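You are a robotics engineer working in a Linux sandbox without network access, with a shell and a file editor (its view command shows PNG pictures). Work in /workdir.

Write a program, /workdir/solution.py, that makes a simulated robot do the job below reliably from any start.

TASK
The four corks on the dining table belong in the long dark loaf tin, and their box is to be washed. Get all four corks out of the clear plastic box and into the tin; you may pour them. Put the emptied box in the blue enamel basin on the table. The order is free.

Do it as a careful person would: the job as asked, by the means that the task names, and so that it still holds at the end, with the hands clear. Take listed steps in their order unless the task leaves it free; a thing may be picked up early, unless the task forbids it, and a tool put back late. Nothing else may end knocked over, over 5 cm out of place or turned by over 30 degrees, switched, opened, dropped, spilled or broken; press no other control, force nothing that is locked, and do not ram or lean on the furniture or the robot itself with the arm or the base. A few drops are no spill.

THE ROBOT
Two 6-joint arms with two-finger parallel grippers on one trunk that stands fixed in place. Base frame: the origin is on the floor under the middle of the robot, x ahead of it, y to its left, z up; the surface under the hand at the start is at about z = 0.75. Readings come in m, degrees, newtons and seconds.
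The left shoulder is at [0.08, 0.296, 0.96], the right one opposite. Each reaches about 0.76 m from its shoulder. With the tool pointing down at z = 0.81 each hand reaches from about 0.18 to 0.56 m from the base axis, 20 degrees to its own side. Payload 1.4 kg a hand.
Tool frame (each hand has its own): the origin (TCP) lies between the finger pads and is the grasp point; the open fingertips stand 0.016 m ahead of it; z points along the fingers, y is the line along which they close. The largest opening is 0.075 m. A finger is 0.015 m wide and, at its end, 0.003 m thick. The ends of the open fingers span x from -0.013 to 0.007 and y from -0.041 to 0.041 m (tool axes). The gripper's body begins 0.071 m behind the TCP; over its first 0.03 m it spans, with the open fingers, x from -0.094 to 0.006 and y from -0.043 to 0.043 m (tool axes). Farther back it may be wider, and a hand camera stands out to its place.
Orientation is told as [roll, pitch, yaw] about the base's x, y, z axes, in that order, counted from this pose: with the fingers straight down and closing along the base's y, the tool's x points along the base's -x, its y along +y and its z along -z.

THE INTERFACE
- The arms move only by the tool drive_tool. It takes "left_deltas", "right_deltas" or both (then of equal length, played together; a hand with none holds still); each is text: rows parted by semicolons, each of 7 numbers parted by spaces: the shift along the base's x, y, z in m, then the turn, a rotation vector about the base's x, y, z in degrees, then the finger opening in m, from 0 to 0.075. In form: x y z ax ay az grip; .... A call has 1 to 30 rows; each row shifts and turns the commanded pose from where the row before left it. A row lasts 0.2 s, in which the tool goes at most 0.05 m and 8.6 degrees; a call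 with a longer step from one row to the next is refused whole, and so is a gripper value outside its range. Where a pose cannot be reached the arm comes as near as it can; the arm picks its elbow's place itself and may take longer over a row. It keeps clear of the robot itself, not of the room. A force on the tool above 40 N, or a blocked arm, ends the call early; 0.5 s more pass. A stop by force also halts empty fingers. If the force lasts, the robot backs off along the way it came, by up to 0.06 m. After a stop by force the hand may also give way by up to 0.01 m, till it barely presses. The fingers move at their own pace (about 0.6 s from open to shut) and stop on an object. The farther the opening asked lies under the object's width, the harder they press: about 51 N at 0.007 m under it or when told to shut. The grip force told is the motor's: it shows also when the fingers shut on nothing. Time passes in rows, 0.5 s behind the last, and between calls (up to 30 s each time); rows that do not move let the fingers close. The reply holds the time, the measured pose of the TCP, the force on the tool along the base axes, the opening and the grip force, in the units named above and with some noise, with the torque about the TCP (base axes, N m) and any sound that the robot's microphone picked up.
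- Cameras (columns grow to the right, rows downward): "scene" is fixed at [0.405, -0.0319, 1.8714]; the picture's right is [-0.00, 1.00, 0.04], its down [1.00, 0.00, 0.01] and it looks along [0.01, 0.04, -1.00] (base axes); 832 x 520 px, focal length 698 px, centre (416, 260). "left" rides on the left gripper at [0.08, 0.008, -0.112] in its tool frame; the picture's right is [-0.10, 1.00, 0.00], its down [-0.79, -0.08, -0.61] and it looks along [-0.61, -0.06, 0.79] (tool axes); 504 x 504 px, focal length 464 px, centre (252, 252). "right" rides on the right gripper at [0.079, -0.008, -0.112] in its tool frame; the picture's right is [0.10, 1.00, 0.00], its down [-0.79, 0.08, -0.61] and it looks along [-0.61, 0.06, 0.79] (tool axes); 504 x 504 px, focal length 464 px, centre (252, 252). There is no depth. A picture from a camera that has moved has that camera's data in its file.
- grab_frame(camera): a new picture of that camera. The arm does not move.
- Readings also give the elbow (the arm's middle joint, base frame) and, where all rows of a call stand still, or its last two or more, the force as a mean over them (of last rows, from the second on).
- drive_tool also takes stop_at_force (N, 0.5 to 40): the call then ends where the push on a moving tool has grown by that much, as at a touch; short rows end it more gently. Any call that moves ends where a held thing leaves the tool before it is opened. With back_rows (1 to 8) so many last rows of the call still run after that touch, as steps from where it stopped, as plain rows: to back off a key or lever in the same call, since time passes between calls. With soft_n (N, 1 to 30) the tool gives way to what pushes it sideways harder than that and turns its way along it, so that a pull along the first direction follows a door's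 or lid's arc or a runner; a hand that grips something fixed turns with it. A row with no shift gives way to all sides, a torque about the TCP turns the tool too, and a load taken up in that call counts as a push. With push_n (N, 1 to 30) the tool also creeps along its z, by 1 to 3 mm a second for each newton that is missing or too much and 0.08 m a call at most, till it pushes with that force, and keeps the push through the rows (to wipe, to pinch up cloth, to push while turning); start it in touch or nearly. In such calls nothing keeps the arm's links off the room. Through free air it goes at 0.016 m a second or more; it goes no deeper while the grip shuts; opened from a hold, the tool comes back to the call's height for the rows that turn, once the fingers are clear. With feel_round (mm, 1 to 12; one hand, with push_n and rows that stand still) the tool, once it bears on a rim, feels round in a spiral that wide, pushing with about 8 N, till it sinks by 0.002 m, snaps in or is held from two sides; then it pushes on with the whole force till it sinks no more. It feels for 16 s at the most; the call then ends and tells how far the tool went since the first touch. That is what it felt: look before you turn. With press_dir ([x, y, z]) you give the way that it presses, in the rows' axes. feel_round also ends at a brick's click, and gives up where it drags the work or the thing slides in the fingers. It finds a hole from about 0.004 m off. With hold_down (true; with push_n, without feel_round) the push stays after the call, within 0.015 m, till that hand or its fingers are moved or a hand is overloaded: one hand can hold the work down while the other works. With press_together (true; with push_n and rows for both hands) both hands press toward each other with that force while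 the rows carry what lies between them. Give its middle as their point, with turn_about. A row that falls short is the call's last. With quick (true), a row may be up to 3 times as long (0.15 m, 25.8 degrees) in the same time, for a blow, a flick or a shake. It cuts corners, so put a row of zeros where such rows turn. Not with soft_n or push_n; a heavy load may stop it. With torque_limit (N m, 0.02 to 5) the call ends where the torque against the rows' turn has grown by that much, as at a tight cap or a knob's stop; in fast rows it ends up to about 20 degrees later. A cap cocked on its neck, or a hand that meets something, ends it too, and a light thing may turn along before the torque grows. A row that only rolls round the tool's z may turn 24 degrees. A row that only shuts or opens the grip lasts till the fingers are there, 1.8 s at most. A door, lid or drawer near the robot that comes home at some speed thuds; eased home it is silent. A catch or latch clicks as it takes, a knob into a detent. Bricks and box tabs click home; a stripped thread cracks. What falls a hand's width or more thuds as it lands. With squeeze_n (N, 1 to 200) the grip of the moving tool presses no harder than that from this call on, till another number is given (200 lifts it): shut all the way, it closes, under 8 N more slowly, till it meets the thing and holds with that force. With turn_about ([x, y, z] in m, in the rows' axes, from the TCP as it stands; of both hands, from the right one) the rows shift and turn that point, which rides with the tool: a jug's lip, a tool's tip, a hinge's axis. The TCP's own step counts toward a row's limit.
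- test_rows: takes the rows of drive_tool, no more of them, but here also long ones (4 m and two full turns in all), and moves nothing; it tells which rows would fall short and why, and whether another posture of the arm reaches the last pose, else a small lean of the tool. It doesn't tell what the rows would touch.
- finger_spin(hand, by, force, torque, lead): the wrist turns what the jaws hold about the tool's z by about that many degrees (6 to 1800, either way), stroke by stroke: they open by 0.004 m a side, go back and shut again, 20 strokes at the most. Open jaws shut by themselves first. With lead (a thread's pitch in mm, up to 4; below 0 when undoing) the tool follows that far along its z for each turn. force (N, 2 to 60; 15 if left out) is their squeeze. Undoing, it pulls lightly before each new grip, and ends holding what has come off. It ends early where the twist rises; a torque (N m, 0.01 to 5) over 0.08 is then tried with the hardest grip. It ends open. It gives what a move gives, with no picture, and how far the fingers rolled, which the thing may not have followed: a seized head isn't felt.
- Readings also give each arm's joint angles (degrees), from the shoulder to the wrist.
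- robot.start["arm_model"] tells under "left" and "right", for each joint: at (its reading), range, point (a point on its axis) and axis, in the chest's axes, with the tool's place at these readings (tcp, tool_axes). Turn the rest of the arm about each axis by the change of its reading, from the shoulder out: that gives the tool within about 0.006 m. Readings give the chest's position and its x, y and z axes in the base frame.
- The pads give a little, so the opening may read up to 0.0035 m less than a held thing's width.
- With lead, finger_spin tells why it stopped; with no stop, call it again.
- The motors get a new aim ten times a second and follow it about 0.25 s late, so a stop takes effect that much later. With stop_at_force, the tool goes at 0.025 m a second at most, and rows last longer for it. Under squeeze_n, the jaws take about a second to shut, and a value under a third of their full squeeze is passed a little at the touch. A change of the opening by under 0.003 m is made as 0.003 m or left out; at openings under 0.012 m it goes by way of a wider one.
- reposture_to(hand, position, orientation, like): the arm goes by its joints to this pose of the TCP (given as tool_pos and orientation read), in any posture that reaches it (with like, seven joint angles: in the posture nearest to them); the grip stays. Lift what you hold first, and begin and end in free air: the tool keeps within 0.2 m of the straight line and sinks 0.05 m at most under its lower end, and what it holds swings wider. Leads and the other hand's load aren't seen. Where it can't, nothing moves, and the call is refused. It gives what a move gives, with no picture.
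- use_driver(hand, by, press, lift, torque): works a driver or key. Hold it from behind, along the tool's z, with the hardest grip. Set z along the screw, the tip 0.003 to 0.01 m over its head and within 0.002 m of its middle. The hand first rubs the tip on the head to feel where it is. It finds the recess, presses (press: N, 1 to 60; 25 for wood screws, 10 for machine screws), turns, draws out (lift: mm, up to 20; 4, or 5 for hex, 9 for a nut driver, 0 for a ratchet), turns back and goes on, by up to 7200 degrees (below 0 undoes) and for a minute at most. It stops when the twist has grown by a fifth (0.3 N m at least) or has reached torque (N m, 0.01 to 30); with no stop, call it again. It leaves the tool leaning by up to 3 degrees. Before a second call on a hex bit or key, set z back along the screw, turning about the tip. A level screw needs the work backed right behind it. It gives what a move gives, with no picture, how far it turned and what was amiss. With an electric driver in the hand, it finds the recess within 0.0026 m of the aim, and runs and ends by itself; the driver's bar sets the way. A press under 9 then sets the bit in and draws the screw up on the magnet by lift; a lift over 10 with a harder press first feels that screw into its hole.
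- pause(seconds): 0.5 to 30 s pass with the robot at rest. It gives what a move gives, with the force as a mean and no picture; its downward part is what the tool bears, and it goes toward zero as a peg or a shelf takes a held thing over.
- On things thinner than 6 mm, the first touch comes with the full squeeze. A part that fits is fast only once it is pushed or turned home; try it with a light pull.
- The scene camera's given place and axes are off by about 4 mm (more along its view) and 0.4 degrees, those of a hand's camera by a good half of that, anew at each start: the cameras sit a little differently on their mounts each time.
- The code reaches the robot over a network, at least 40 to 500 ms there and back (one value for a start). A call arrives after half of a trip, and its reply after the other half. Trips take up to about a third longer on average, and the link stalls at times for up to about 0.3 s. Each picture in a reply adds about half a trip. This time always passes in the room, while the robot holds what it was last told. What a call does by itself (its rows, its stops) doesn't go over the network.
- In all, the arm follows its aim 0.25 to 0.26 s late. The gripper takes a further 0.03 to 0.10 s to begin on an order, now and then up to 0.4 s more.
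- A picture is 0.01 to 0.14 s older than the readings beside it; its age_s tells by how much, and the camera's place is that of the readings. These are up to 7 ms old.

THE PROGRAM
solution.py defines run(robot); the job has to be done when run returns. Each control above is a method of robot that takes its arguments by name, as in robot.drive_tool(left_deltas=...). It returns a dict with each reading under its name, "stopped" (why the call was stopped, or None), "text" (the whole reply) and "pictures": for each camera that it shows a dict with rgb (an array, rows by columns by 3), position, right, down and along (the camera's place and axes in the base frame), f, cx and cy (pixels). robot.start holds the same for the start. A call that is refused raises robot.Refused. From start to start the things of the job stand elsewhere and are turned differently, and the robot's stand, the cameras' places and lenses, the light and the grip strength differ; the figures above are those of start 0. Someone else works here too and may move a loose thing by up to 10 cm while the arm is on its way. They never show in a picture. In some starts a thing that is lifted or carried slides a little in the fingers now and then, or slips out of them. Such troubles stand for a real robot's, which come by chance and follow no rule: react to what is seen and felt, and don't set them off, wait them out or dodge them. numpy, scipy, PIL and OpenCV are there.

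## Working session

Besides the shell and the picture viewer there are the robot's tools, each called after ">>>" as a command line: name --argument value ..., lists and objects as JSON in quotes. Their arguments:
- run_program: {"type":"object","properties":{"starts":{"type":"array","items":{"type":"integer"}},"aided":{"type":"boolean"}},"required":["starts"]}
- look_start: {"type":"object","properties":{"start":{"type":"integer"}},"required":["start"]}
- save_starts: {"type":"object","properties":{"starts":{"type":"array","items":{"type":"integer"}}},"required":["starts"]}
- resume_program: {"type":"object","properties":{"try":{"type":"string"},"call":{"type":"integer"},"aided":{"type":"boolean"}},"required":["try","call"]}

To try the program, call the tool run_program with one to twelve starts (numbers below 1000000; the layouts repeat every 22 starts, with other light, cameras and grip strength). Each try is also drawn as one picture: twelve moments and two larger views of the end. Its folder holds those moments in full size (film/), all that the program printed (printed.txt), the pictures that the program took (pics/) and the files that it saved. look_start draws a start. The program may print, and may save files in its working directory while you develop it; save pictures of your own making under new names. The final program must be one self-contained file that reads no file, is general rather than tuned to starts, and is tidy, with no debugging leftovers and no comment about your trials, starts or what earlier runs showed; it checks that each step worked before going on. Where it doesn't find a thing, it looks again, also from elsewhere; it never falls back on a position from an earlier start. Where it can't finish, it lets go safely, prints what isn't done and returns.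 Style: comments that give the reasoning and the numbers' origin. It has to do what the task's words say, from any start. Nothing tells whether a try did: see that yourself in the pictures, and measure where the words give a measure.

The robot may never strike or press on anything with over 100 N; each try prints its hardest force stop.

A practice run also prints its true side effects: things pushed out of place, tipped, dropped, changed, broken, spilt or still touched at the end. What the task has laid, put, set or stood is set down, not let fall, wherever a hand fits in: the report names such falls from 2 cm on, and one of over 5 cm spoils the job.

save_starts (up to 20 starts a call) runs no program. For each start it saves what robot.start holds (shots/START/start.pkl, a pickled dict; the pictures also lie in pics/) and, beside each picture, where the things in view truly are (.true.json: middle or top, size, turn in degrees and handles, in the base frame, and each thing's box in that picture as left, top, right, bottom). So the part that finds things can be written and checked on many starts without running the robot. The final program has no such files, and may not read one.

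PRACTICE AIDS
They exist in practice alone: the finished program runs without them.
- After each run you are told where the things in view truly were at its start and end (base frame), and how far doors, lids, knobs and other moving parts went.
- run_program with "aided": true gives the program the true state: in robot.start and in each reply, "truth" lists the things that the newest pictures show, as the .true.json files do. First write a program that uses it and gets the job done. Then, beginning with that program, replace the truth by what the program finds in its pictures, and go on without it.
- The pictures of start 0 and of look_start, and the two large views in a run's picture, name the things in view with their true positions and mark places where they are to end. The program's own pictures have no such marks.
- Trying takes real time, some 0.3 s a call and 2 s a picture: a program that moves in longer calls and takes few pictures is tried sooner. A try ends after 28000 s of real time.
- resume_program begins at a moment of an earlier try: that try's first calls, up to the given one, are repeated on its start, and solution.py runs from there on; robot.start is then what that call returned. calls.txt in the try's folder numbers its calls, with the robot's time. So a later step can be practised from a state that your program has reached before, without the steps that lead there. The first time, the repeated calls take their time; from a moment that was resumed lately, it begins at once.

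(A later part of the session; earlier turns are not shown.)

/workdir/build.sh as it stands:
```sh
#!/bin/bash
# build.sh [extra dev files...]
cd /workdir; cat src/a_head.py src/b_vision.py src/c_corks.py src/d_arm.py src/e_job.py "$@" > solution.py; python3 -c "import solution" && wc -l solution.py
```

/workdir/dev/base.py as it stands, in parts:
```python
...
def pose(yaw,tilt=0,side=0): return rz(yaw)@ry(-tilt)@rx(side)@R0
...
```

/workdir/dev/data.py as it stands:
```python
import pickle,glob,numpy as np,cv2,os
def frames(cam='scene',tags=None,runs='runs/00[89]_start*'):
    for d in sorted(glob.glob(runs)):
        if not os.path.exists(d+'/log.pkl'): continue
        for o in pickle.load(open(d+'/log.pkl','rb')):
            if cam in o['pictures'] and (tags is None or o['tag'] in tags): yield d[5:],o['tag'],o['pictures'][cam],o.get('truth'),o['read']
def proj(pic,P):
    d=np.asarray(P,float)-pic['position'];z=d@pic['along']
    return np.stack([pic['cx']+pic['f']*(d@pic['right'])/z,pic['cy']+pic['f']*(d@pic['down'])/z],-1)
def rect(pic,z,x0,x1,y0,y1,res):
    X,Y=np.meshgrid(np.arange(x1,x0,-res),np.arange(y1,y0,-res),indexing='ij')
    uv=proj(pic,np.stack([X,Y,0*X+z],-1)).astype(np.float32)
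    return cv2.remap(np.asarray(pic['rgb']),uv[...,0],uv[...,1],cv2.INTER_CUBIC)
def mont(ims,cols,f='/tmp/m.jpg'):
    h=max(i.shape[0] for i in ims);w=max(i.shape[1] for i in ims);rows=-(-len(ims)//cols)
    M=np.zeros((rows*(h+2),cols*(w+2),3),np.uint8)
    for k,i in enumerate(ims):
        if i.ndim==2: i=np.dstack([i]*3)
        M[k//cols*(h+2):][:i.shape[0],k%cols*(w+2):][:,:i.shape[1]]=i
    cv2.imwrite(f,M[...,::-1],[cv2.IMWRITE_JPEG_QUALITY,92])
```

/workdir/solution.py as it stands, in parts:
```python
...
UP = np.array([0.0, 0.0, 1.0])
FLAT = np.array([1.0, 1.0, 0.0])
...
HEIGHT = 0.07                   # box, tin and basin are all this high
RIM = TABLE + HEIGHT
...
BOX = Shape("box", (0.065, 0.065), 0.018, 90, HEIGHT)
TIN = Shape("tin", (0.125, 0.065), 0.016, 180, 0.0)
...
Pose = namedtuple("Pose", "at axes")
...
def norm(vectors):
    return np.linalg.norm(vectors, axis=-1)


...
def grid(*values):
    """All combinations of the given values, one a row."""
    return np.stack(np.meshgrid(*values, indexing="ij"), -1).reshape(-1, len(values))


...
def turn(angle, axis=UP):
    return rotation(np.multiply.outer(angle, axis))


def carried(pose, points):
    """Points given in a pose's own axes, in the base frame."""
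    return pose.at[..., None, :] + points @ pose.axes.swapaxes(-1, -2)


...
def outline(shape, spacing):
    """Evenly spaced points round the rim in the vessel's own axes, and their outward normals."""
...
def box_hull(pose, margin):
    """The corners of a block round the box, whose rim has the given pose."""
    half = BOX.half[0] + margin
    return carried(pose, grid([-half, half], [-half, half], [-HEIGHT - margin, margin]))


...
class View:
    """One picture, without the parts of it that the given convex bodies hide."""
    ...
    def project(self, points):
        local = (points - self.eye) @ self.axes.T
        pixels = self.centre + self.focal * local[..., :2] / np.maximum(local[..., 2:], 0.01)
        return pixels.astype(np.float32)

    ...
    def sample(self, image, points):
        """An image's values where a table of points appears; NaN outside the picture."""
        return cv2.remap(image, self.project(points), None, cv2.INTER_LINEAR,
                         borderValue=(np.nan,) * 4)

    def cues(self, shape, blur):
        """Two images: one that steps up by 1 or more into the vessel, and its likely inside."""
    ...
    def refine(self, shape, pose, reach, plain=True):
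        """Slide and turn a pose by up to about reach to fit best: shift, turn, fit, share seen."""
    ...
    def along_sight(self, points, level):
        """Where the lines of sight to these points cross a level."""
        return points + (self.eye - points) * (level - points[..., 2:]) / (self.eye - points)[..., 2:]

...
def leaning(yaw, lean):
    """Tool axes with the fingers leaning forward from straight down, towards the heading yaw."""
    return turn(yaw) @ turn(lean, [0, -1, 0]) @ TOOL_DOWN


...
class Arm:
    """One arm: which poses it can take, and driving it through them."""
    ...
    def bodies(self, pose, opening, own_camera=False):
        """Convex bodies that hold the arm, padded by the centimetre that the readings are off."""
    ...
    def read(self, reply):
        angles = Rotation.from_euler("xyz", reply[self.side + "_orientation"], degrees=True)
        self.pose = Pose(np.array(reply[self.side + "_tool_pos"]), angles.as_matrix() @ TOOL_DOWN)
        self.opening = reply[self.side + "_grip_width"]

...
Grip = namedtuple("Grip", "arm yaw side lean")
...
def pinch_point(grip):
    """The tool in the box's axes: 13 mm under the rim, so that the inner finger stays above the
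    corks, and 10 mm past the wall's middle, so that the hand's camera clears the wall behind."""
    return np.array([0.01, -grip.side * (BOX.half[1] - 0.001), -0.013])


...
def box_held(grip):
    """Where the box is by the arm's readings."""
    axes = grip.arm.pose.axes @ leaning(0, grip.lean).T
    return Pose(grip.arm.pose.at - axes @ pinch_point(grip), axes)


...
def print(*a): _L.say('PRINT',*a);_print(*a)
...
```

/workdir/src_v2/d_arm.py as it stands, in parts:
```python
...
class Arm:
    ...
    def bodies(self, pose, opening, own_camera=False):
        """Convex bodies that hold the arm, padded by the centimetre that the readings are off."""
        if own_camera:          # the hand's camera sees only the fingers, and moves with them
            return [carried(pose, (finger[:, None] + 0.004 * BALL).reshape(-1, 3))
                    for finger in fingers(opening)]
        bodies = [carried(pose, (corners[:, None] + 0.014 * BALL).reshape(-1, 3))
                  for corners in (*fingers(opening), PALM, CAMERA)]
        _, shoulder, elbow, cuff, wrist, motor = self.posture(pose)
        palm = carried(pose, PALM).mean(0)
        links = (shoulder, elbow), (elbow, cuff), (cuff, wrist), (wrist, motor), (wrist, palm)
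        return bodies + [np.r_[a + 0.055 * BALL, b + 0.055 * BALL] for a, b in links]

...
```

>>> run_program --starts '[200,201,202,203,204,205,206,207,208,209,210,211]' --aided true

```text
start 200: the program ran to its end; ended at 112 s after 48 calls; force stops 0; side effects: none; picture: runs/014_start200/film.png
truly, at the start (base frame, m): cork middle [0.5, 0.01, 0.768], turned 90.0 degrees; loaf tin middle [0.383, -0.192, 0.785], turned -161.0 degrees; cork middle [0.5, 0.07, 0.768], turned 90.0 degrees; cork middle [0.44, 0.01, 0.768], turned 90.0 degrees; cork middle [0.44, 0.07, 0.768], turned 90.0 degrees; food box middle [0.47, 0.04, 0.785], turned 90.0 degrees; enamel basin middle [0.49, 0.3, 0.786], turned 90.0 degrees
truly, at the end (base frame, m): cork middle [0.466, -0.145, 0.768], turned -142.0 degrees; loaf tin middle [0.383, -0.192, 0.785], turned -161.0 degrees; cork middle [0.358, -0.184, 0.768], turned 52.0 degrees; cork middle [0.398, -0.156, 0.768], turned -146.0 degrees; cork middle [0.312, -0.195, 0.768], turned 98.0 degrees; food box middle [0.489, 0.294, 0.809], turned 90.0 degrees; enamel basin middle [0.49, 0.3, 0.786], turned 90.0 degrees; napkin middle [0.41, -0.55, 0.752], its own corners [[0.486, -0.627, 0.751], [0.487, -0.62, 0.752], [0.481, -0.622, 0.753], [0.48, -0.623, 0.754]], 26% lying open; fork middle [0.55, -0.53, 0.752], turned 90.0 degrees
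Done: the corks are in the tin and the box is in the basin.

start 201: the program ran to its end; ended at 112 s after 48 calls; force stops 0; side effects: none; picture: runs/014_start201/film.png
truly, at the start (base frame, m): cork middle [0.5, 0.01, 0.768], turned 90.0 degrees; loaf tin middle [0.432, -0.296, 0.785], turned 91.0 degrees; cork middle [0.5, 0.07, 0.768], turned 90.0 degrees; cork middle [0.44, 0.01, 0.768], turned 90.0 degrees; cork middle [0.44, 0.07, 0.768], turned 90.0 degrees; food box middle [0.47, 0.04, 0.785], turned 90.0 degrees; enamel basin middle [0.49, 0.3, 0.786], turned 90.0 degrees
truly, at the end (base frame, m): cork middle [0.46, -0.254, 0.768], turned -156.0 degrees; loaf tin middle [0.432, -0.296, 0.785], turned 91.0 degrees; cork middle [0.403, -0.286, 0.768], turned -172.0 degrees; cork middle [0.439, -0.216, 0.768], turned 163.0 degrees; cork middle [0.411, -0.207, 0.768], turned 167.0 degrees; food box middle [0.487, 0.302, 0.809], turned 90.0 degrees; enamel basin middle [0.49, 0.3, 0.786], turned 90.0 degrees; napkin middle [0.41, -0.55, 0.752], its own corners [[0.486, -0.627, 0.751], [0.487, -0.62, 0.752], [0.482, -0.622, 0.753], [0.48, -0.623, 0.754]], 26% lying open; fork middle [0.55, -0.53, 0.752], turned 90.0 degrees
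Done: the corks are in the tin and the box is in the basin.

start 202: the program ran to its end; ended at 101 s after 49 calls; force stops 0; side effects: none; picture: runs/014_start202/film.png
truly, at the start (base frame, m): cork middle [0.55, -0.04, 0.768], turned 90.0 degrees; loaf tin middle [0.46, -0.306, 0.785], turned -111.0 degrees; cork middle [0.55, 0.02, 0.768], turned 90.0 degrees; cork middle [0.49, -0.04, 0.768], turned 90.0 degrees; cork middle [0.49, 0.02, 0.768], turned 90.0 degrees; food box middle [0.52, -0.01, 0.785], turned 90.0 degrees; enamel basin middle [0.54, 0.25, 0.786], turned 90.0 degrees
truly, at the end (base frame, m): cork middle [0.465, -0.367, 0.768], turned 56.0 degrees; loaf tin middle [0.46, -0.306, 0.785], turned -111.0 degrees; cork middle [0.454, -0.4, 0.768], turned 0.0 degrees; cork middle [0.498, -0.243, 0.768], turned 60.0 degrees; cork middle [0.425, -0.381, 0.768], turned 152.0 degrees; food box middle [0.534, 0.251, 0.809], turned 90.0 degrees; enamel basin middle [0.54, 0.25, 0.786], turned 90.0 degrees; napkin middle [0.46, -0.6, 0.752], its own corners [[0.536, -0.677, 0.751], [0.537, -0.67, 0.752], [0.531, -0.672, 0.753], [0.53, -0.673, 0.754]], 26% lying open
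Done: the corks are in the tin and the box is in the basin.

start 203: the program ran to its end; ended at 113 s after 50 calls; force stops 0; side effects: none; picture: runs/014_start203/film.png
truly, at the start (base frame, m): cork middle [0.5, 0.01, 0.768], turned 90.0 degrees; loaf tin middle [0.362, -0.2, 0.785], turned 38.0 degrees; cork middle [0.5, 0.07, 0.768], turned 90.0 degrees; cork middle [0.44, 0.01, 0.768], turned 90.0 degrees; cork middle [0.44, 0.07, 0.768], turned 90.0 degrees; food box middle [0.47, 0.04, 0.785], turned 90.0 degrees; enamel basin middle [0.49, 0.3, 0.786], turned 90.0 degrees
truly, at the end (base frame, m): cork middle [0.359, -0.212, 0.768], turned -58.0 degrees; loaf tin middle [0.363, -0.202, 0.785], turned 39.0 degrees; cork middle [0.341, -0.263, 0.768], turned -43.0 degrees; cork middle [0.372, -0.237, 0.768], turned -68.0 degrees; cork middle [0.299, -0.211, 0.768], turned 136.0 degrees; food box middle [0.489, 0.292, 0.809], turned 99.0 degrees; enamel basin middle [0.49, 0.3, 0.786], turned 90.0 degrees; napkin middle [0.41, -0.55, 0.752], its own corners [[0.486, -0.627, 0.751], [0.487, -0.62, 0.752], [0.482, -0.622, 0.753], [0.48, -0.623, 0.754]], 26% lying open; fork middle [0.55, -0.53, 0.752], turned 90.0 degrees
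Done: the corks are in the tin and the box is in the basin.

start 204: the program ran to its end; ended at 105 s after 50 calls; force stops 0; side effects: none; picture: runs/014_start204/film.png
truly, at the start (base frame, m): cork middle [0.45, 0.01, 0.768], turned 90.0 degrees; loaf tin middle [0.424, -0.242, 0.785], turned -122.0 degrees; cork middle [0.45, 0.07, 0.768], turned 90.0 degrees; cork middle [0.39, 0.01, 0.768], turned 90.0 degrees; cork middle [0.39, 0.07, 0.768], turned 90.0 degrees; food box middle [0.42, 0.04, 0.785], turned 90.0 degrees; enamel basin middle [0.44, 0.3, 0.786], turned 90.0 degrees; napkin middle [0.36, -0.55, 0.752], its own corners [[0.436, -0.627, 0.751], [0.437, -0.62, 0.752], [0.431, -0.622, 0.753], [0.43, -0.623, 0.754]], 26% lying open; fork middle [0.5, -0.53, 0.752], turned 90.0 degrees; salt shaker middle [0.6, -0.27, 0.792], turned 90.0 degrees
truly, at the end (base frame, m): cork middle [0.395, -0.275, 0.768], turned -10.0 degrees; loaf tin middle [0.424, -0.242, 0.785], turned -122.0 degrees; cork middle [0.446, -0.225, 0.768], turned -127.0 degrees; cork middle [0.398, -0.331, 0.768], turned -43.0 degrees; cork middle [0.409, -0.305, 0.768], turned 93.0 degrees; food box middle [0.444, 0.297, 0.809], turned 98.0 degrees; enamel basin middle [0.44, 0.3, 0.786], turned 90.0 degrees; napkin middle [0.36, -0.55, 0.752], its own corners [[0.436, -0.627, 0.751], [0.437, -0.62, 0.752], [0.431, -0.622, 0.753], [0.43, -0.623, 0.754]], 26% lying open; fork middle [0.5, -0.53, 0.752], turned 90.0 degrees
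Done: the corks are in the tin and the box is in the basin.

start 205: the program ran to its end; ended at 265 s after 113 calls; force stops 0; side effects: none; picture: runs/014_start205/film.png
truly, at the start (base frame, m): cork middle [0.55, 0.06, 0.768], turned 90.0 degrees; loaf tin middle [0.46, -0.287, 0.785], turned 177.0 degrees; cork middle [0.55, 0.12, 0.768], turned 90.0 degrees; cork middle [0.49, 0.06, 0.768], turned 90.0 degrees; cork middle [0.49, 0.12, 0.768], turned 90.0 degrees; food box middle [0.52, 0.09, 0.785], turned 90.0 degrees; enamel basin middle [0.54, 0.35, 0.786], turned 90.0 degrees
truly, at the end (base frame, m): cork middle [0.376, -0.251, 0.768], turned -109.0 degrees; loaf tin middle [0.46, -0.287, 0.785], turned 177.0 degrees; cork middle [0.458, -0.258, 0.768], turned -140.0 degrees; cork middle [0.461, -0.297, 0.768], turned -49.0 degrees; cork middle [0.53, -0.304, 0.768], turned -157.0 degrees; food box middle [0.543, 0.34, 0.809], turned 105.0 degrees; enamel basin middle [0.54, 0.35, 0.786], turned 90.0 degrees; napkin middle [0.46, -0.5, 0.752], its own corners [[0.536, -0.577, 0.751], [0.537, -0.57, 0.752], [0.531, -0.572, 0.753], [0.53, -0.573, 0.754]], 26% lying open
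Setback: the right arm stopped: out of reach.
Setback: the right arm stopped: out of reach.
Setback: the right arm stopped: out of reach.
Setback: the right arm stopped: out of reach.
Setback: the right arm stopped: out of reach.
Setback: the right arm stopped: out of reach.
Setback: the right arm stopped: out of reach.
Setback: the right arm stopped: out of reach.
Setback: the right arm stopped: out of reach.
Setback: the right arm stopped: out of reach.
Setback: the right arm stopped: out of reach.
Setback: the right arm stopped: out of reach.
Setback: the right arm stopped: out of reach.
Setback: the right arm stopped: out of reach.
Setback: the right arm stopped: out of reach.
Setback: the right arm stopped: out of reach.
Setback: the right arm stopped: out of reach.
Setback: the right arm stopped: out of reach.
Setback: the right arm stopped: out of reach.
Setback: the right arm stopped: out of reach.
Setback: the right arm stopped: out of reach.
Setback: the right arm stopped: out of reach.
Not done: the box is not seen in the basin.

start 206: the program ran to its end; ended at 113 s after 48 calls; force stops 0; side effects: none; picture: runs/014_start206/film.png
truly, at the start (base frame, m): cork middle [0.5, -0.04, 0.768], turned 90.0 degrees; loaf tin middle [0.409, -0.361, 0.785], turned -60.0 degrees; cork middle [0.5, 0.02, 0.768], turned 90.0 degrees; cork middle [0.44, -0.04, 0.768], turned 90.0 degrees; cork middle [0.44, 0.02, 0.768], turned 90.0 degrees; food box middle [0.47, -0.01, 0.785], turned 90.0 degrees; enamel basin middle [0.49, 0.25, 0.786], turned 90.0 degrees; pepper shaker middle [0.65, -0.26, 0.792], turned 90.0 degrees
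truly, at the end (base frame, m): cork middle [0.409, -0.417, 0.768], turned 66.0 degrees; loaf tin middle [0.409, -0.361, 0.785], turned -60.0 degrees; cork middle [0.413, -0.375, 0.768], turned 75.0 degrees; cork middle [0.457, -0.382, 0.768], turned -169.0 degrees; cork middle [0.372, -0.335, 0.768], turned -99.0 degrees; food box middle [0.49, 0.251, 0.809], turned 89.0 degrees; enamel basin middle [0.49, 0.25, 0.786], turned 90.0 degrees; napkin middle [0.41, -0.6, 0.752], its own corners [[0.486, -0.677, 0.751], [0.487, -0.67, 0.752], [0.482, -0.672, 0.753], [0.48, -0.673, 0.754]], 26% lying open; fork middle [0.55, -0.58, 0.752], turned 90.0 degrees
Done: the corks are in the tin and the box is in the basin.

start 207: the program ran to its end; ended at 245 s after 114 calls; force stops 0; side effects: none; picture: runs/014_start207/film.png
truly, at the start (base frame, m): cork middle [0.45, 0.01, 0.768], turned 90.0 degrees; loaf tin middle [0.413, -0.2, 0.785], turned 52.0 degrees; cork middle [0.45, 0.07, 0.768], turned 90.0 degrees; cork middle [0.39, 0.01, 0.768], turned 90.0 degrees; cork middle [0.39, 0.07, 0.768], turned 90.0 degrees; food box middle [0.42, 0.04, 0.785], turned 90.0 degrees; enamel basin middle [0.44, 0.3, 0.786], turned 90.0 degrees; pepper shaker middle [0.6, -0.21, 0.792], turned 90.0 degrees; salt shaker middle [0.6, -0.27, 0.792], turned 90.0 degrees
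truly, at the end (base frame, m): cork middle [0.352, -0.235, 0.768], turned 15.0 degrees; loaf tin middle [0.413, -0.2, 0.785], turned 52.0 degrees; cork middle [0.392, -0.208, 0.768], turned -43.0 degrees; cork middle [0.398, -0.268, 0.768], turned -35.0 degrees; cork middle [0.437, -0.223, 0.768], turned -39.0 degrees; food box middle [0.441, 0.293, 0.809], turned 103.0 degrees; enamel basin middle [0.44, 0.3, 0.786], turned 90.0 degrees; napkin middle [0.36, -0.55, 0.752], its own corners [[0.436, -0.627, 0.751], [0.437, -0.62, 0.752], [0.431, -0.622, 0.753], [0.43, -0.623, 0.754]], 26% lying open; fork middle [0.5, -0.53, 0.752], turned 90.0 degrees
Setback: the right arm stopped: out of reach.
Setback: the right arm stopped: out of reach.
Setback: the right arm stopped: out of reach.
Setback: the right arm stopped: out of reach.
Setback: the right arm stopped: out of reach.
Setback: the right arm stopped: out of reach.
Setback: the right arm stopped: out of reach.
Setback: the right arm stopped: out of reach.
Setback: the right arm stopped: out of reach.
Setback: the right arm stopped: out of reach.
Setback: the right arm stopped: out of reach.
Setback: the right arm stopped: out of reach.
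Setback: the right arm stopped: out of reach.
Setback: the right arm stopped: out of reach.
Setback: the right arm stopped: out of reach.
Setback: the right arm stopped: out of reach.
Setback: the right arm stopped: out of reach.
Setback: the right arm stopped: out of reach.
Setback: the right arm stopped: out of reach.
Setback: the right arm stopped: out of reach.
Setback: the right arm stopped: out of reach.
Setback: the right arm stopped: out of reach.
Not done: the box is not seen in the basin.

start 208: the program ran to its end; ended at 115 s after 51 calls; force stops 0; side effects: none; picture: runs/014_start208/film.png
truly, at the start (base frame, m): cork middle [0.5, 0.06, 0.768], turned 90.0 degrees; loaf tin middle [0.363, -0.153, 0.785], turned -122.0 degrees; cork middle [0.5, 0.12, 0.768], turned 90.0 degrees; cork middle [0.44, 0.06, 0.768], turned 90.0 degrees; cork middle [0.44, 0.12, 0.768], turned 90.0 degrees; food box middle [0.47, 0.09, 0.785], turned 90.0 degrees; enamel basin middle [0.49, 0.35, 0.786], turned 90.0 degrees
truly, at the end (base frame, m): cork middle [0.365, -0.202, 0.768], turned 174.0 degrees; loaf tin middle [0.363, -0.153, 0.785], turned -122.0 degrees; cork middle [0.344, -0.235, 0.768], turned 29.0 degrees; cork middle [0.377, -0.164, 0.768], turned 110.0 degrees; cork middle [0.313, -0.18, 0.768], turned 134.0 degrees; food box middle [0.491, 0.356, 0.809], turned 105.0 degrees; enamel basin middle [0.49, 0.35, 0.786], turned 90.0 degrees; napkin middle [0.41, -0.5, 0.752], its own corners [[0.486, -0.577, 0.751], [0.487, -0.57, 0.752], [0.482, -0.572, 0.753], [0.48, -0.573, 0.754]], 26% lying open; fork middle [0.55, -0.48, 0.752], turned 90.0 degrees
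Done: the corks are in the tin and the box is in the basin.

start 209: the program ran to its end; ended at 353 s after 172 calls; force stops 0; side effects: none; picture: runs/014_start209/film.png
truly, at the start (base frame, m): cork middle [0.45, 0.01, 0.768], turned 90.0 degrees; loaf tin middle [0.442, -0.18, 0.785], turned 100.0 degrees; cork middle [0.45, 0.07, 0.768], turned 90.0 degrees; cork middle [0.39, 0.01, 0.768], turned 90.0 degrees; cork middle [0.39, 0.07, 0.768], turned 90.0 degrees; food box middle [0.42, 0.04, 0.785], turned 90.0 degrees; enamel basin middle [0.44, 0.3, 0.786], turned 90.0 degrees; pepper shaker middle [0.6, -0.21, 0.792], turned 90.0 degrees
truly, at the end (base frame, m): cork middle [0.478, -0.213, 0.768], turned 24.0 degrees; loaf tin middle [0.442, -0.18, 0.785], turned 100.0 degrees; cork middle [0.457, -0.267, 0.768], turned -26.0 degrees; cork middle [0.447, -0.274, 0.793], turned -168.0 degrees; cork middle [0.424, -0.269, 0.768], turned 5.0 degrees; food box middle [0.446, 0.293, 0.809], turned 123.0 degrees; enamel basin middle [0.439, 0.301, 0.786], turned 89.0 degrees; napkin middle [0.36, -0.55, 0.752], its own corners [[0.436, -0.627, 0.751], [0.437, -0.62, 0.752], [0.432, -0.622, 0.753], [0.43, -0.623, 0.754]], 26% lying open; fork middle [0.5, -0.53, 0.752], turned 90.0 degrees
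Setback: the tin is no longer where it was.
Setback: the tin is no longer where it was.
Setback: the tin is no longer where it was.
Setback: the tin is no longer where it was.
Done: the corks are in the tin and the box is in the basin.

start 210: the program ran to its end; ended at 105 s after 49 calls; force stops 0; side effects: none; picture: runs/014_start210/film.png
truly, at the start (base frame, m): cork middle [0.45, 0.06, 0.768], turned 90.0 degrees; loaf tin middle [0.316, -0.163, 0.785], turned 128.0 degrees; cork middle [0.45, 0.12, 0.768], turned 90.0 degrees; cork middle [0.39, 0.06, 0.768], turned 90.0 degrees; cork middle [0.39, 0.12, 0.768], turned 90.0 degrees; food box middle [0.42, 0.09, 0.785], turned 90.0 degrees; enamel basin middle [0.44, 0.35, 0.786], turned 90.0 degrees; napkin middle [0.36, -0.5, 0.752], its own corners [[0.436, -0.577, 0.751], [0.437, -0.57, 0.752], [0.431, -0.572, 0.753], [0.43, -0.573, 0.754]], 26% lying open; fork middle [0.5, -0.48, 0.752], turned 90.0 degrees; salt shaker middle [0.6, -0.22, 0.792], turned 90.0 degrees; supper plate middle [0.65, -0.48, 0.761], turned 90.0 degrees
truly, at the end (base frame, m): cork middle [0.343, -0.153, 0.768], turned -130.0 degrees; loaf tin middle [0.315, -0.165, 0.785], turned 127.0 degrees; cork middle [0.344, -0.159, 0.796], turned 106.0 degrees; cork middle [0.24, -0.107, 0.768], turned -65.0 degrees; cork middle [0.291, -0.165, 0.768], turned -34.0 degrees; food box middle [0.449, 0.349, 0.809], turned 89.0 degrees; enamel basin middle [0.442, 0.347, 0.786], turned 92.0 degrees; napkin middle [0.36, -0.5, 0.752], its own corners [[0.436, -0.577, 0.751], [0.437, -0.57, 0.752], [0.431, -0.572, 0.753], [0.43, -0.573, 0.754]], 26% lying open; fork middle [0.5, -0.48, 0.752],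 turned 90.0 degrees
Done: the corks are in the tin and the box is in the basin.

start 211: the program ran to its end; ended at 111 s after 50 calls; force stops 0; side effects: none; picture: runs/014_start211/film.png
truly, at the start (base frame, m): cork middle [0.5, 0.06, 0.768], turned 90.0 degrees; loaf tin middle [0.393, -0.139, 0.785], turned -96.0 degrees; cork middle [0.5, 0.12, 0.768], turned 90.0 degrees; cork middle [0.44, 0.06, 0.768], turned 90.0 degrees; cork middle [0.44, 0.12, 0.768], turned 90.0 degrees; food box middle [0.47, 0.09, 0.785], turned 90.0 degrees; enamel basin middle [0.49, 0.35, 0.786], turned 90.0 degrees
truly, at the end (base frame, m): cork middle [0.386, -0.076, 0.768], turned -128.0 degrees; loaf tin middle [0.393, -0.139, 0.785], turned -96.0 degrees; cork middle [0.43, -0.054, 0.768], turned -52.0 degrees; cork middle [0.367, -0.065, 0.792], turned -118.0 degrees; cork middle [0.367, -0.106, 0.768], turned -8.0 degrees; food box middle [0.489, 0.354, 0.809], turned 57.0 degrees; enamel basin middle [0.49, 0.35, 0.786], turned 90.0 degrees; napkin middle [0.41, -0.5, 0.752], its own corners [[0.486, -0.577, 0.751], [0.487, -0.57, 0.752], [0.481, -0.572, 0.753], [0.48, -0.573, 0.754]], 26% lying open; fork middle [0.55, -0.48, 0.752], turned 90.0 degrees
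Done: the corks are in the tin and the box is in the basin.
```

```bash
cd /workdir && for s in 205 207; do grep -v '^        T' runs/014_start$s/log.txt | grep -B9 -A2 -m2 'PRINT' | cut -c1-420; echo; done; grep -v '^        T' runs/014_start209/log.txt | grep -B7 -m1 PRINT | cut -c1-200;  grep -B2 PRINT runs/014_start209/log.txt | grep -E 'pic|find'
```

```text
108.5 l box_to_basin/put_down/rise [479 318 921] F [-0.3, 0.7, -2.2] w 0.03   
113.4 l free_hands/park/travel [ 220  489 1016] F [0.1, -0.7, -2.9] w 0.03   
      pic 14 scene survey
      = find basin(537,348,820|0 fit 0.57)
      = find tin(456,-288,820|-2 fit 0.99)
      = corks_in 4
      = find box(544,356,820|15 fit 0.95)
      = corks_in 0
117.8 r survey/views/travel [ 298 -401 1110] F [-2.7, 0.6, -2.5] w 0.0747  ['right hand out of reach, approached as far as the arm can: row 10 (row 10: joint 4 at its end (1 is at the shoulder); short by 0.017 m and 2.0 degrees)'] 
PRINT Setback: the right arm stopped: out of reach.
120.6 r free_hands/park/travel [ 222 -489 1023] F [0.9, 0.2, 3.1] w 0.0747   
      pic 15 scene survey
      = find basin(537,348,820|0 fit 0.56)
      = find tin(456,-288,820|-2 fit 0.99)
      = corks_in 4
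      = find box(544,356,820|15 fit 0.94)
      = corks_in 0
124.7 r survey/views/travel [ 303 -395 1112] F [-2.5, -0.7, -1.4] w 0.0747  ['right hand out of reach, approached as far as the arm can: row 10 (row 10: joint 4 at its end (1 is at the shoulder); short by 0.009 m and 1.0 degrees)'] 
PRINT Setback: the right arm stopped: out of reach.
127.6 r free_hands/park/travel [ 220 -489 1025] F [0.3, 1.0, 2.8] w 0.0747   
      pic 16 scene survey

 97.1 l box_to_basin/put_down/rise [378 270 925] F [0.0, -0.8, -1.7] w 0.0302   
101.9 l free_hands/park/travel [ 221  489 1016] F [1.3, -0.7, -1.2] w 0.0302   
      pic 14 scene survey
      = find basin(441,296,820|0 fit 0.57)
      = find tin(414,-201,820|52 fit 1.00)
      = corks_in 4
      = find box(432,295,820|14 fit 0.92)
      = corks_in 0
105.9 r survey/views/travel [ 301 -395 1112] F [-3.8, 2.0, -6.4] w 0.0748  ['right hand out of reach, approached as far as the arm can: row 10 (row 10: joint 4 at its end (1 is at the shoulder); short by 0.01 m and 1.0 degrees)'] 
PRINT Setback: the right arm stopped: out of reach.
108.7 r free_hands/park/travel [ 221 -489 1023] F [1.1, 0.5, 0.4] w 0.0748   
      pic 15 scene survey
      = find basin(441,296,820|0 fit 0.56)
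      = find tin(414,-201,820|52 fit 1.00)
      = corks_in 4
      = find box(432,295,820|12 fit 0.91)
      = corks_in 0
112.5 r survey/views/travel [ 302 -393 1112] F [-2.6, -0.4, -3.3] w 0.0748  ['right hand out of reach, approached as far as the arm can: row 10 (row 10: joint 4 at its end (1 is at the shoulder); short by 0.01 m and 1.0 degrees)'] 
PRINT Setback: the right arm stopped: out of reach.
115.3 r free_hands/park/travel [ 220 -491 1024] F [1.4, -0.4, 1.5] w 0.0748   
      pic 16 scene survey

      = find tin(443,-181,820|100 fit 0.87)
      pic 5 scene pour/_tiplog/tip/slippage
      = slippage [1 1 0] 0.86 0.62
 37.5 r pour/_tiplog/tip [462 -88 951] F [-2.8, -0.5, -0.5] w 0.0022   
      pic 6 scene pour/_tiplog/tip/has_moved
      = find tin(349,-458,820|92 fit 0.46)
 42.1 r pour/_tiplog/tip [415 -28 914] F [0.0, 0.0, 0.9] w 0.0022   
PRINT Setback: the tin is no longer where it was.
      = find box(445,295,844|34 fit 0.98)
```

```bash
cd /workdir && ./build.sh && cat > dev/t11.py <<'E'
import pickle,sys,time,glob
sys.path[:0]=['dev','.']
from solution import *
from data import *
class Rb: start=pickle.load(open('shots/3/start.pkl','rb'))
arms=[Arm(Rb,'right'),Arm(Rb,'left')];ims=[]
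for d in sorted(glob.glob('runs/014_start*')):
    L=pickle.load(open(d+'/log.pkl','rb'));out=[]
    for o in L:
        if o['tag']=='plan': pl=o;continue
        if o['tag'].endswith('tip/has_moved'):
            for a in arms: a.read(o['read'])
            g=Grip(arms[pl['grip'][0]=='left'],*pl['grip'][1:])
            v=View(o['pictures']['scene'],[b for a in arms for b in a.bodies(a.pose,a.opening)]+[box_hull(box_held(g),0.015)])
            at,yaw,f0=pl['tin'];_,_,fit,seen=v.refine(TIN,Pose(at,turn(yaw)),0.003);_,_,fit2,_=v.refine(TIN,Pose(at,turn(yaw)),0.003,False)
            out.append('%.2f %.2f seen %.2f raw %.2f'%(fit,fit2,seen,fit2*(.75*seen+.25)/seen))
            if len(out)==1 and d[-3:] in('209','210','203','204'):
                p=dict(o['pictures']['scene']);im=np.array(p['rgb']);im[v.hidden]=im[v.hidden]*0.6+[0,0,100];p['rgb']=im
                ims.append(rect(p,RIM,at[0]-.17,at[0]+.17,at[1]-.17,at[1]+.17,0.0011))
    print(d[-3:],*out,sep=' | ')
mont(ims,4)
E
python3 dev/t11.py
```

```text
965 solution.py
200 | 0.92 0.92 seen 0.77 raw 0.99
201 | 0.86 0.86 seen 0.60 raw 1.00
202 | 0.66 0.66 seen 0.32 raw 1.00
203 | 0.32 0.38 seen 0.15 raw 0.95
204 | 0.26 0.31 seen 0.10 raw 0.99
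205 | 0.04 0.05 seen 0.03 raw 0.56
206 | 0.29 0.35 seen 0.12 raw 0.98
207 | 0.63 0.63 seen 0.31 raw 0.99
208 | 0.61 0.61 seen 0.29 raw 0.99
209 | 0.00 0.00 seen 0.01 raw 0.04 | 0.00 0.00 seen 0.01 raw 0.07 | 0.00 0.00 seen 0.01 raw 0.10 | 0.00 0.00 seen 0.01 raw 0.14 | 0.01 0.01 seen 0.01 raw 0.19
210 | 0.84 0.84 seen 0.57 raw 1.00
211 | 0.82 0.82 seen 0.54 raw 1.00
```

View /tmp/m.jpg

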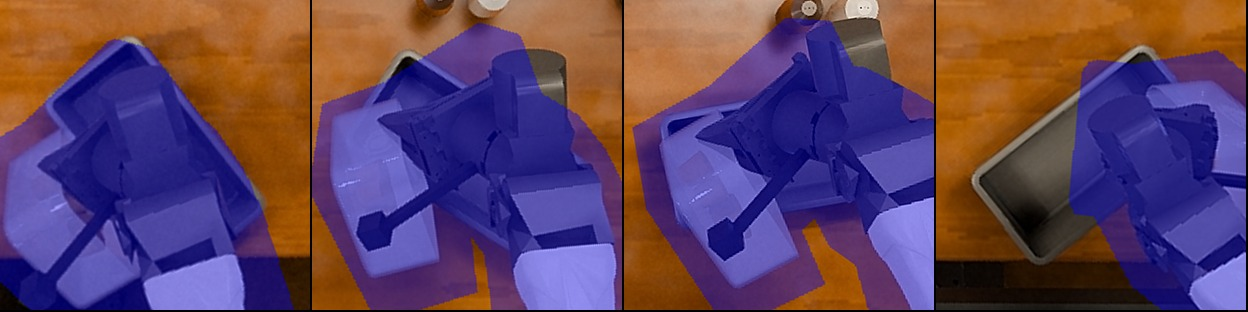

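```bash
cd /workdir && cat > dev/t12.py <<'E'
import sys;sys.path.insert(0,'dev')
from data import *
ims=[]
for tg in('overtin','tilted','poured'):
    F=list(frames('right',(tg,),'runs/008_start[3-8]'));print(tg,len(F))
    ims+=[cv2.resize(np.array(f[2]['rgb']),(220,220),interpolation=cv2.INTER_AREA) for f in F]
mont(ims,6)
E
python3 dev/t12.py
```

```text
overtin 0
tilted 5
poured 5
```

View /tmp/m.jpg

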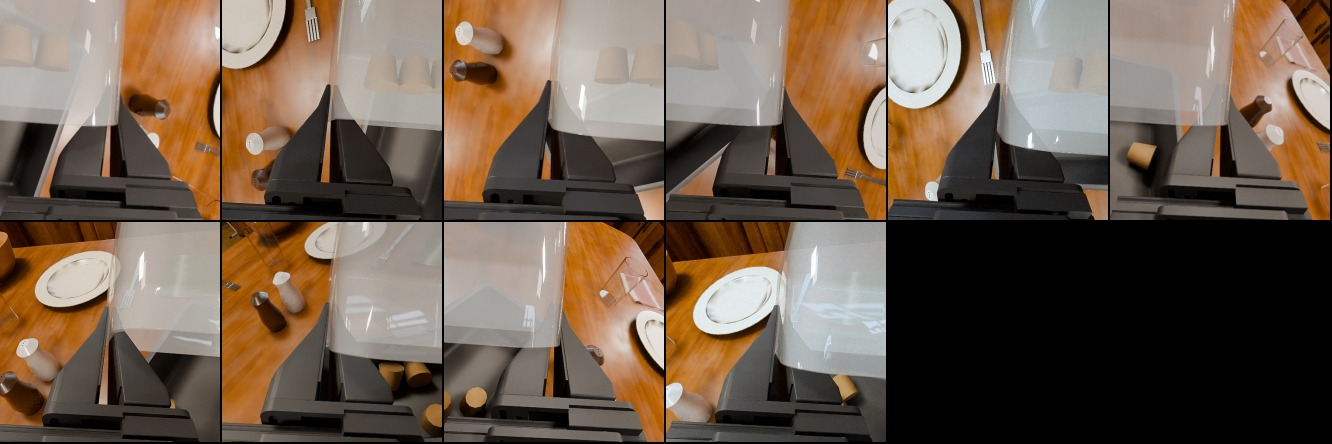

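```bash
cd /workdir && cat > dev/ev.py <<'E'
# events (shoves, slips) and aim errors in logged aided runs
import pickle,sys,glob,re
sys.path[:0]=['dev','.']
from solution import *
np.set_printoptions(precision=1,suppress=True,linewidth=200)
A=[];B=[]
def P(o,n):
    t=[t for t in o.get('truth',[]) if t['name']==n];return t[0] if t else None
for d in sorted(glob.glob(sys.argv[1])):
    try: TR=pickle.load(open(d+'/tr.pkl','rb'));L=pickle.load(open(d+'/log.pkl','rb'))
    except Exception: continue
    last={};rel=None
    for tag,side,_,_,o in TR:
        w=o[side+'_grip_width']
        for n in('food box','loaf tin','enamel basin'):
            t=P(o,n)
            if t is None: continue
            c=np.array(t['centre'])
            if n in last and norm(c-last[n][0])>0.012 and not(n=='food box' and (w<0.04 and last[n][1]<0.04) and 'take_box/travel' not in tag and 'park' not in tag): print(d[5:],'MOVED',n,o['time'],tag,(c-last[n][0])*1000)
            last[n]=(c,w)
        t=P(o,'food box')
        if t and 0.001<w<0.006:
            r=norm(np.array(t['centre'])-o[side+'_tool_pos'])
            if rel is not None and abs(r-rel)>0.012: print(d[5:],'SLIDE?',o['time'],tag,round(rel*1000),round(r*1000))
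            rel=r if rel is None else rel
        else:
            if rel is not None and w<0.001: print(d[5:],'LOST',o['time'],tag)
            rel=None
    txt=open(d+'/log.txt').read();sl=[np.array(m[0].split(),float).tolist()+[float(m[1]),float(m[2])] for m in re.findall(r'= slippage \[(.*?)\] (\S+) (\S+)',txt)]
    pl=[o for o in L if o['tag']=='plan']
    if not pl or not sl: continue
    pl=pl[0];tips=[o for tag,side,_,_,o in TR if tag.endswith('/tip')]
    if len(tips)<4 or len([o for o in L if o['tag']=='plan'])>1: continue
    k=[i for i,o in enumerate(tips)][-3];o=tips[k];side,yaw,sd,lean=pl['grip'];g=Grip(None,yaw,sd,lean)
    hand=Pose(pl['path'][0][-1],pl['path'][1][-1]);ax=hand.axes@leaning(0,lean).T;cen=hand.at-ax@pinch_point(g)-0.035*ax[:,2]
    if not P(o,'food box') or not P(o,'loaf tin'): continue
    e=(np.array(P(o,'food box')['centre'])-cen-(np.array(P(o,'loaf tin')['centre'])-pl['tin'][0])*FLAT)*1000
    f=ax[:,2]*FLAT;f/=norm(f);l=np.cross(UP,f);s=np.array(sl[0][:3])
    A.append([e@f,e@l,e[2],s@f,s@l,sl[0][3],P(o,'food box')['tilt']])
    ov=[o for tag,side,_,_,o in TR if tag.endswith('box_to_basin/travel')]
    if ov and P(ov[-1],'food box') and P(ov[-1],'enamel basin'): B.append([*((np.array(P(ov[-1],'food box')['centre'])-P(ov[-1],'enamel basin')['centre'])*1000)[:2],*sl[-1][:2],*sl[-1][3:]])
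A=np.array(A);B=np.array(B)
if len(sys.argv)>2: print(np.c_[A[:,:5],A[:,5]*100,A[:,6]]);print(np.c_[B[:,:4],B[:,4:]*100])
if len(A):
  print('pour n',len(A),'mean',A[:,:3].mean(0),'rms',np.sqrt((A[:,:3]**2).mean(0)),'tilt',A[:,6].min(),A[:,6].max())
  for g in(0.5,1): print(' gain',g,np.sqrt(((A[:,:2]-g*A[:,3:5])**2).mean(0)),abs(A[:,:2]-g*A[:,3:5]).max(0))
  print('basin',np.sqrt((B[:,:2]**2).mean(0)),'corr',np.sqrt(((B[:,:2]-B[:,2:4])**2).mean(0)))
E
python3 dev/ev.py 'runs/01[04]_start*' v
```

```text
010_start107 SLIDE? 46.5 pour/tip 74 62
010_start107 SLIDE? 49.1 pour/tip 74 60
010_start12 SLIDE? 42.0 pour/tip 63 76
010_start12 SLIDE? 44.8 pour/tip 63 78
010_start12 SLIDE? 91.6 box_to_basin/travel 50 67
010_start12 SLIDE? 94.0 box_to_basin/put_down/settle 50 66
010_start12 SLIDE? 95.0 box_to_basin/put_down/settle 50 65
014_start202 SLIDE? 89.5 box_to_basin/travel 58 70
014_start204 SLIDE? 42.9 pour/_tiplog/tip 62 76
014_start204 SLIDE? 44.6 pour/_tiplog/tip 62 76
014_start204 SLIDE? 47.8 pour/_tiplog/tip 62 77
014_start207 SLIDE? 42.5 pour/_tiplog/tip 77 63
014_start207 SLIDE? 44.3 pour/_tiplog/tip 77 63
014_start207 SLIDE? 47.5 pour/_tiplog/tip 77 63
014_start210 SLIDE? 95.2 box_to_basin/travel 77 61
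014_start210 SLIDE? 97.7 box_to_basin/put_down/settle 77 59
014_start210 SLIDE? 98.9 box_to_basin/put_down/settle 77 59
[[ -8.6  -8.    5.3 -24.8   3.7  86.  121. ]
 [-13.1   2.5  -4.7  -1.4   1.8  86.  127. ]
 [  2.4  -3.4  -6.7  -3.    0.4  87.  124. ]
 [-21.9  -2.7 -14.7  -3.6  -0.1  87.  125. ]
 [-11.   -3.2  -4.7 -11.2   7.3  86.  127. ]
 [  1.8   5.8  -9.7  10.4   1.   87.  122. ]
 [ -4.7   7.9   3.3   6.2   5.8  76.  129. ]
 [  8.9   2.6  -4.7  13.1  -9.7  83.  122. ]
 [ -2.9   3.5 -15.7  -8.3   4.   85.  122. ]
 [-23.8  -3.  -23.7   2.2  -3.6  87.  123. ]
 [ 19.2   4.7  -2.7   0.7   6.   86.  123. ]]
[[ -4.  -8.  -2.  -6.  87.  63.]
 [ -6.  -1.  -2.   3.  86.  63.]
 [-13.   1.  -5.   3.  84.  74.]
 [-10.  -9.  -6.  -5.  78.  65.]
 [  0.  -2.  -1. -18.  36.  33.]
 [  0. -11.   4.  -7.  86.  64.]
 [ -4.   1.   1.   1.  87.  64.]
 [  0.  -8.  -3.  -8.  82.  60.]
 [ -3.   6.   1.   7.  87.  63.]
 [  4.  -3.   4.  -4.  89.  67.]
 [  1.   3.   1.   5.  75.  44.]]
pour n 11 mean [-4.9  0.6 -7.1] rms [13.2  4.7 10.7] tilt 121.0 129.0
 gain 0.5 [12.3  5.1] [24.9  9.8]
 gain 1 [13.6  6.4] [26.  12.3]
basin [5.7 6. ] corr [3.9 5.4]
```

```bash
cd /workdir && python3 - <<'E'
def sub(f,a,b):
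    s=open(f).read();assert s.count(a)==1,(f,a,s.count(a));open(f,'w').write(s.replace(a,b))
sub('src/d_arm.py','''        links = (shoulder, elbow), (elbow, cuff), (cuff, wrist), (wrist, motor), (wrist, palm)
''','''        bracket = cuff + motor - wrist
        links = ((shoulder, elbow), (elbow, cuff), (cuff, bracket), (bracket, motor),
                 (motor, wrist), (wrist, palm))
''')
E
./build.sh; cat > dev/t13.py <<'E'
import pickle,sys,time,glob
sys.path[:0]=['dev','.']
from solution import *
from data import *
from scipy.spatial import ConvexHull
np.set_printoptions(precision=1,suppress=True,linewidth=200)
class Rb: start=pickle.load(open('shots/3/start.pkl','rb'))
arms=[Arm(Rb,'right'),Arm(Rb,'left')];ims=[]
def P(o,n):
    t=[t for t in o.get('truth',[]) if t['name']==n];return t[0] if t else None
def sil(v,pose,taper):
    rim=outline(BOX,0.004)[0];mid=pose.at-HEIGHT/2*pose.axes[:,2]
    c=v.along_sight(carried(pose,np.r_[rim,rim*taper-HEIGHT*UP]),mid[2]);h=c[ConvexHull(c[:,:2]).vertices];h=np.r_[h,h[:1]]
    al=np.r_[0,norm(np.diff(h,axis=0)).cumsum()];w=np.linspace(0,al[-1],80,endpoint=False)
    p=np.stack([np.interp(w,al,k) for k in h.T],-1);n=np.cross(np.roll(p,-1,0)-np.roll(p,1,0),UP);n/=norm(n)[:,None]
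    best=np.zeros(3)
    for size,gap in((0.005,0.005),(0.001,0.003)):
        st=np.arange(-6,7)*size;T=best+grid(st,st,[-3,0,3] if size>.002 else [-1.5,0,1.5]);Q=Pose(mid+T*FLAT,turn(T[:,2]));pts=carried(Q,p-mid);nn=n@Q.axes.swapaxes(-1,-2)
        step=v.cues(BOX,gap/3)[0];e=np.tanh(v.sample(step,pts-gap*nn)-v.sample(step,pts+gap*nn));seen=np.isfinite(e).mean(-1);f=np.nan_to_num(e).mean(-1)/(.75*seen+.25);i=f.argmax();best=T[i]
    return best,f[i],seen[i],pts[i]
for taper in(0.94,1.0):
  A=[];ims=[]
  for d in sorted(glob.glob('runs/014_start*')):
    L=pickle.load(open(d+'/log.pkl','rb'));TR=pickle.load(open(d+'/tr.pkl','rb'))
    k=max(i for i,o in enumerate(L) if o['tag']=='plan');pl=L[k];o=[o for o in L[k:] if o['tag'].endswith('tip/has_moved')][0]
    for a in arms: a.read(o['read'])
    g=Grip(arms[pl['grip'][0]=='left'],*pl['grip'][1:]);v=View(o['pictures']['scene'],[b for a in arms for b in a.bodies(a.pose,a.opening)])
    b=box_held(g);s,f,seen,pts=sil(v,b,taper)
    cam=(np.array(P(TR[1][4],'loaf tin')['centre'])-pl['tin'][0])*FLAT
    e0=(np.array(P(o,'food box')['centre'])-(b.at-.035*b.axes[:,2])-cam)*1000
    end=[x[4] for x in TR if x[0].endswith('/tip')][-3];hand=Pose(pl['path'][0][-1],pl['path'][1][-1]);ax=hand.axes@leaning(0,g.lean).T
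    e=(np.array(P(end,'food box')['centre'])-(hand.at-ax@pinch_point(g)-0.035*ax[:,2])-cam)*1000
    F=ax[:,2]*FLAT;F/=norm(F);M=np.array([F,np.cross(UP,F)]);A.append([*M@e0,*M@e,*M@(s*FLAT*1000),s[2],f*100,seen*100])
    im=np.array(o['pictures']['scene']['rgb']);im[v.hidden]=im[v.hidden]*0.7+[0,0,70]
    for u in v.project(pts): cv2.circle(im,tuple(int(round(x)) for x in u),0,(0,255,0))
    u=v.project(pts).mean(0).astype(int);ims.append(cv2.resize(np.pad(im,((90,90),(90,90),(0,0)))[u[1]:u[1]+180,u[0]:u[0]+180],(220,220)))
  A=np.array(A);rms=lambda x:np.sqrt((x**2).mean(0))
  print(taper,'mid',rms(A[:,:2]),'->',rms(A[:,:2]-A[:,4:6]),(A[:,:2]-A[:,4:6]).mean(0),'end',rms(A[:,2:4]),'->',rms(A[:,2:4]-A[:,4:6]),(A[:,2:4]-A[:,4:6]).mean(0))
print(A);mont(ims,6)
E
python3 dev/t13.py
```

```text
967 solution.py
0.94 mid [9.2 4.2] -> [19.  12.1] [2.8 2.3] end [12.6  4.6] -> [22.  13.5] [-2.5  0.9]
1.0 mid [9.2 4.2] -> [20.4 16.9] [0.8 6.1] end [12.6  4.6] -> [24.5 17.9] [-4.6  4.7]
[[-12.1  -1.3  -8.6  -8.   14.5  21.    4.5  19.3  11.2]
 [ -7.3   1.3 -13.1   2.5 -17.1 -38.    3.   26.8  11.2]
 [  7.4  -3.4   2.4  -3.4  10.6  -3.5  -3.   43.6  16.2]
 [ -9.1   1.2 -21.9  -2.7  -3.4   2.1   1.5  56.6  25. ]
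 [-10.2   9.  -11.   -3.2  -7.4   5.9  -1.5  69.4  38.8]
 [ 11.    0.4   1.8   5.8  16.1   4.   -1.5  55.2  23.8]
 [ -2.7   4.1  -4.7   7.9  -4.8   5.2  -1.5  81.2  57.5]
 [ 12.7  -3.7   8.9   2.6   8.6  -7.5  -1.5  60.2  27.5]
 [  3.2   8.8  -2.9   3.5  -2.3   6.8   1.5  71.1  41.2]
 [  1.1   0.4  -2.7  -2.9   0.5  -3.6   1.5  69.8  40. ]
 [ -2.6   1.1 -23.8  -3.   24.6 -31.3   3.   32.9  21.2]
 [ 16.2   2.6  19.2   4.7 -41.5 -14.1  -4.5  31.4  22.5]]
```

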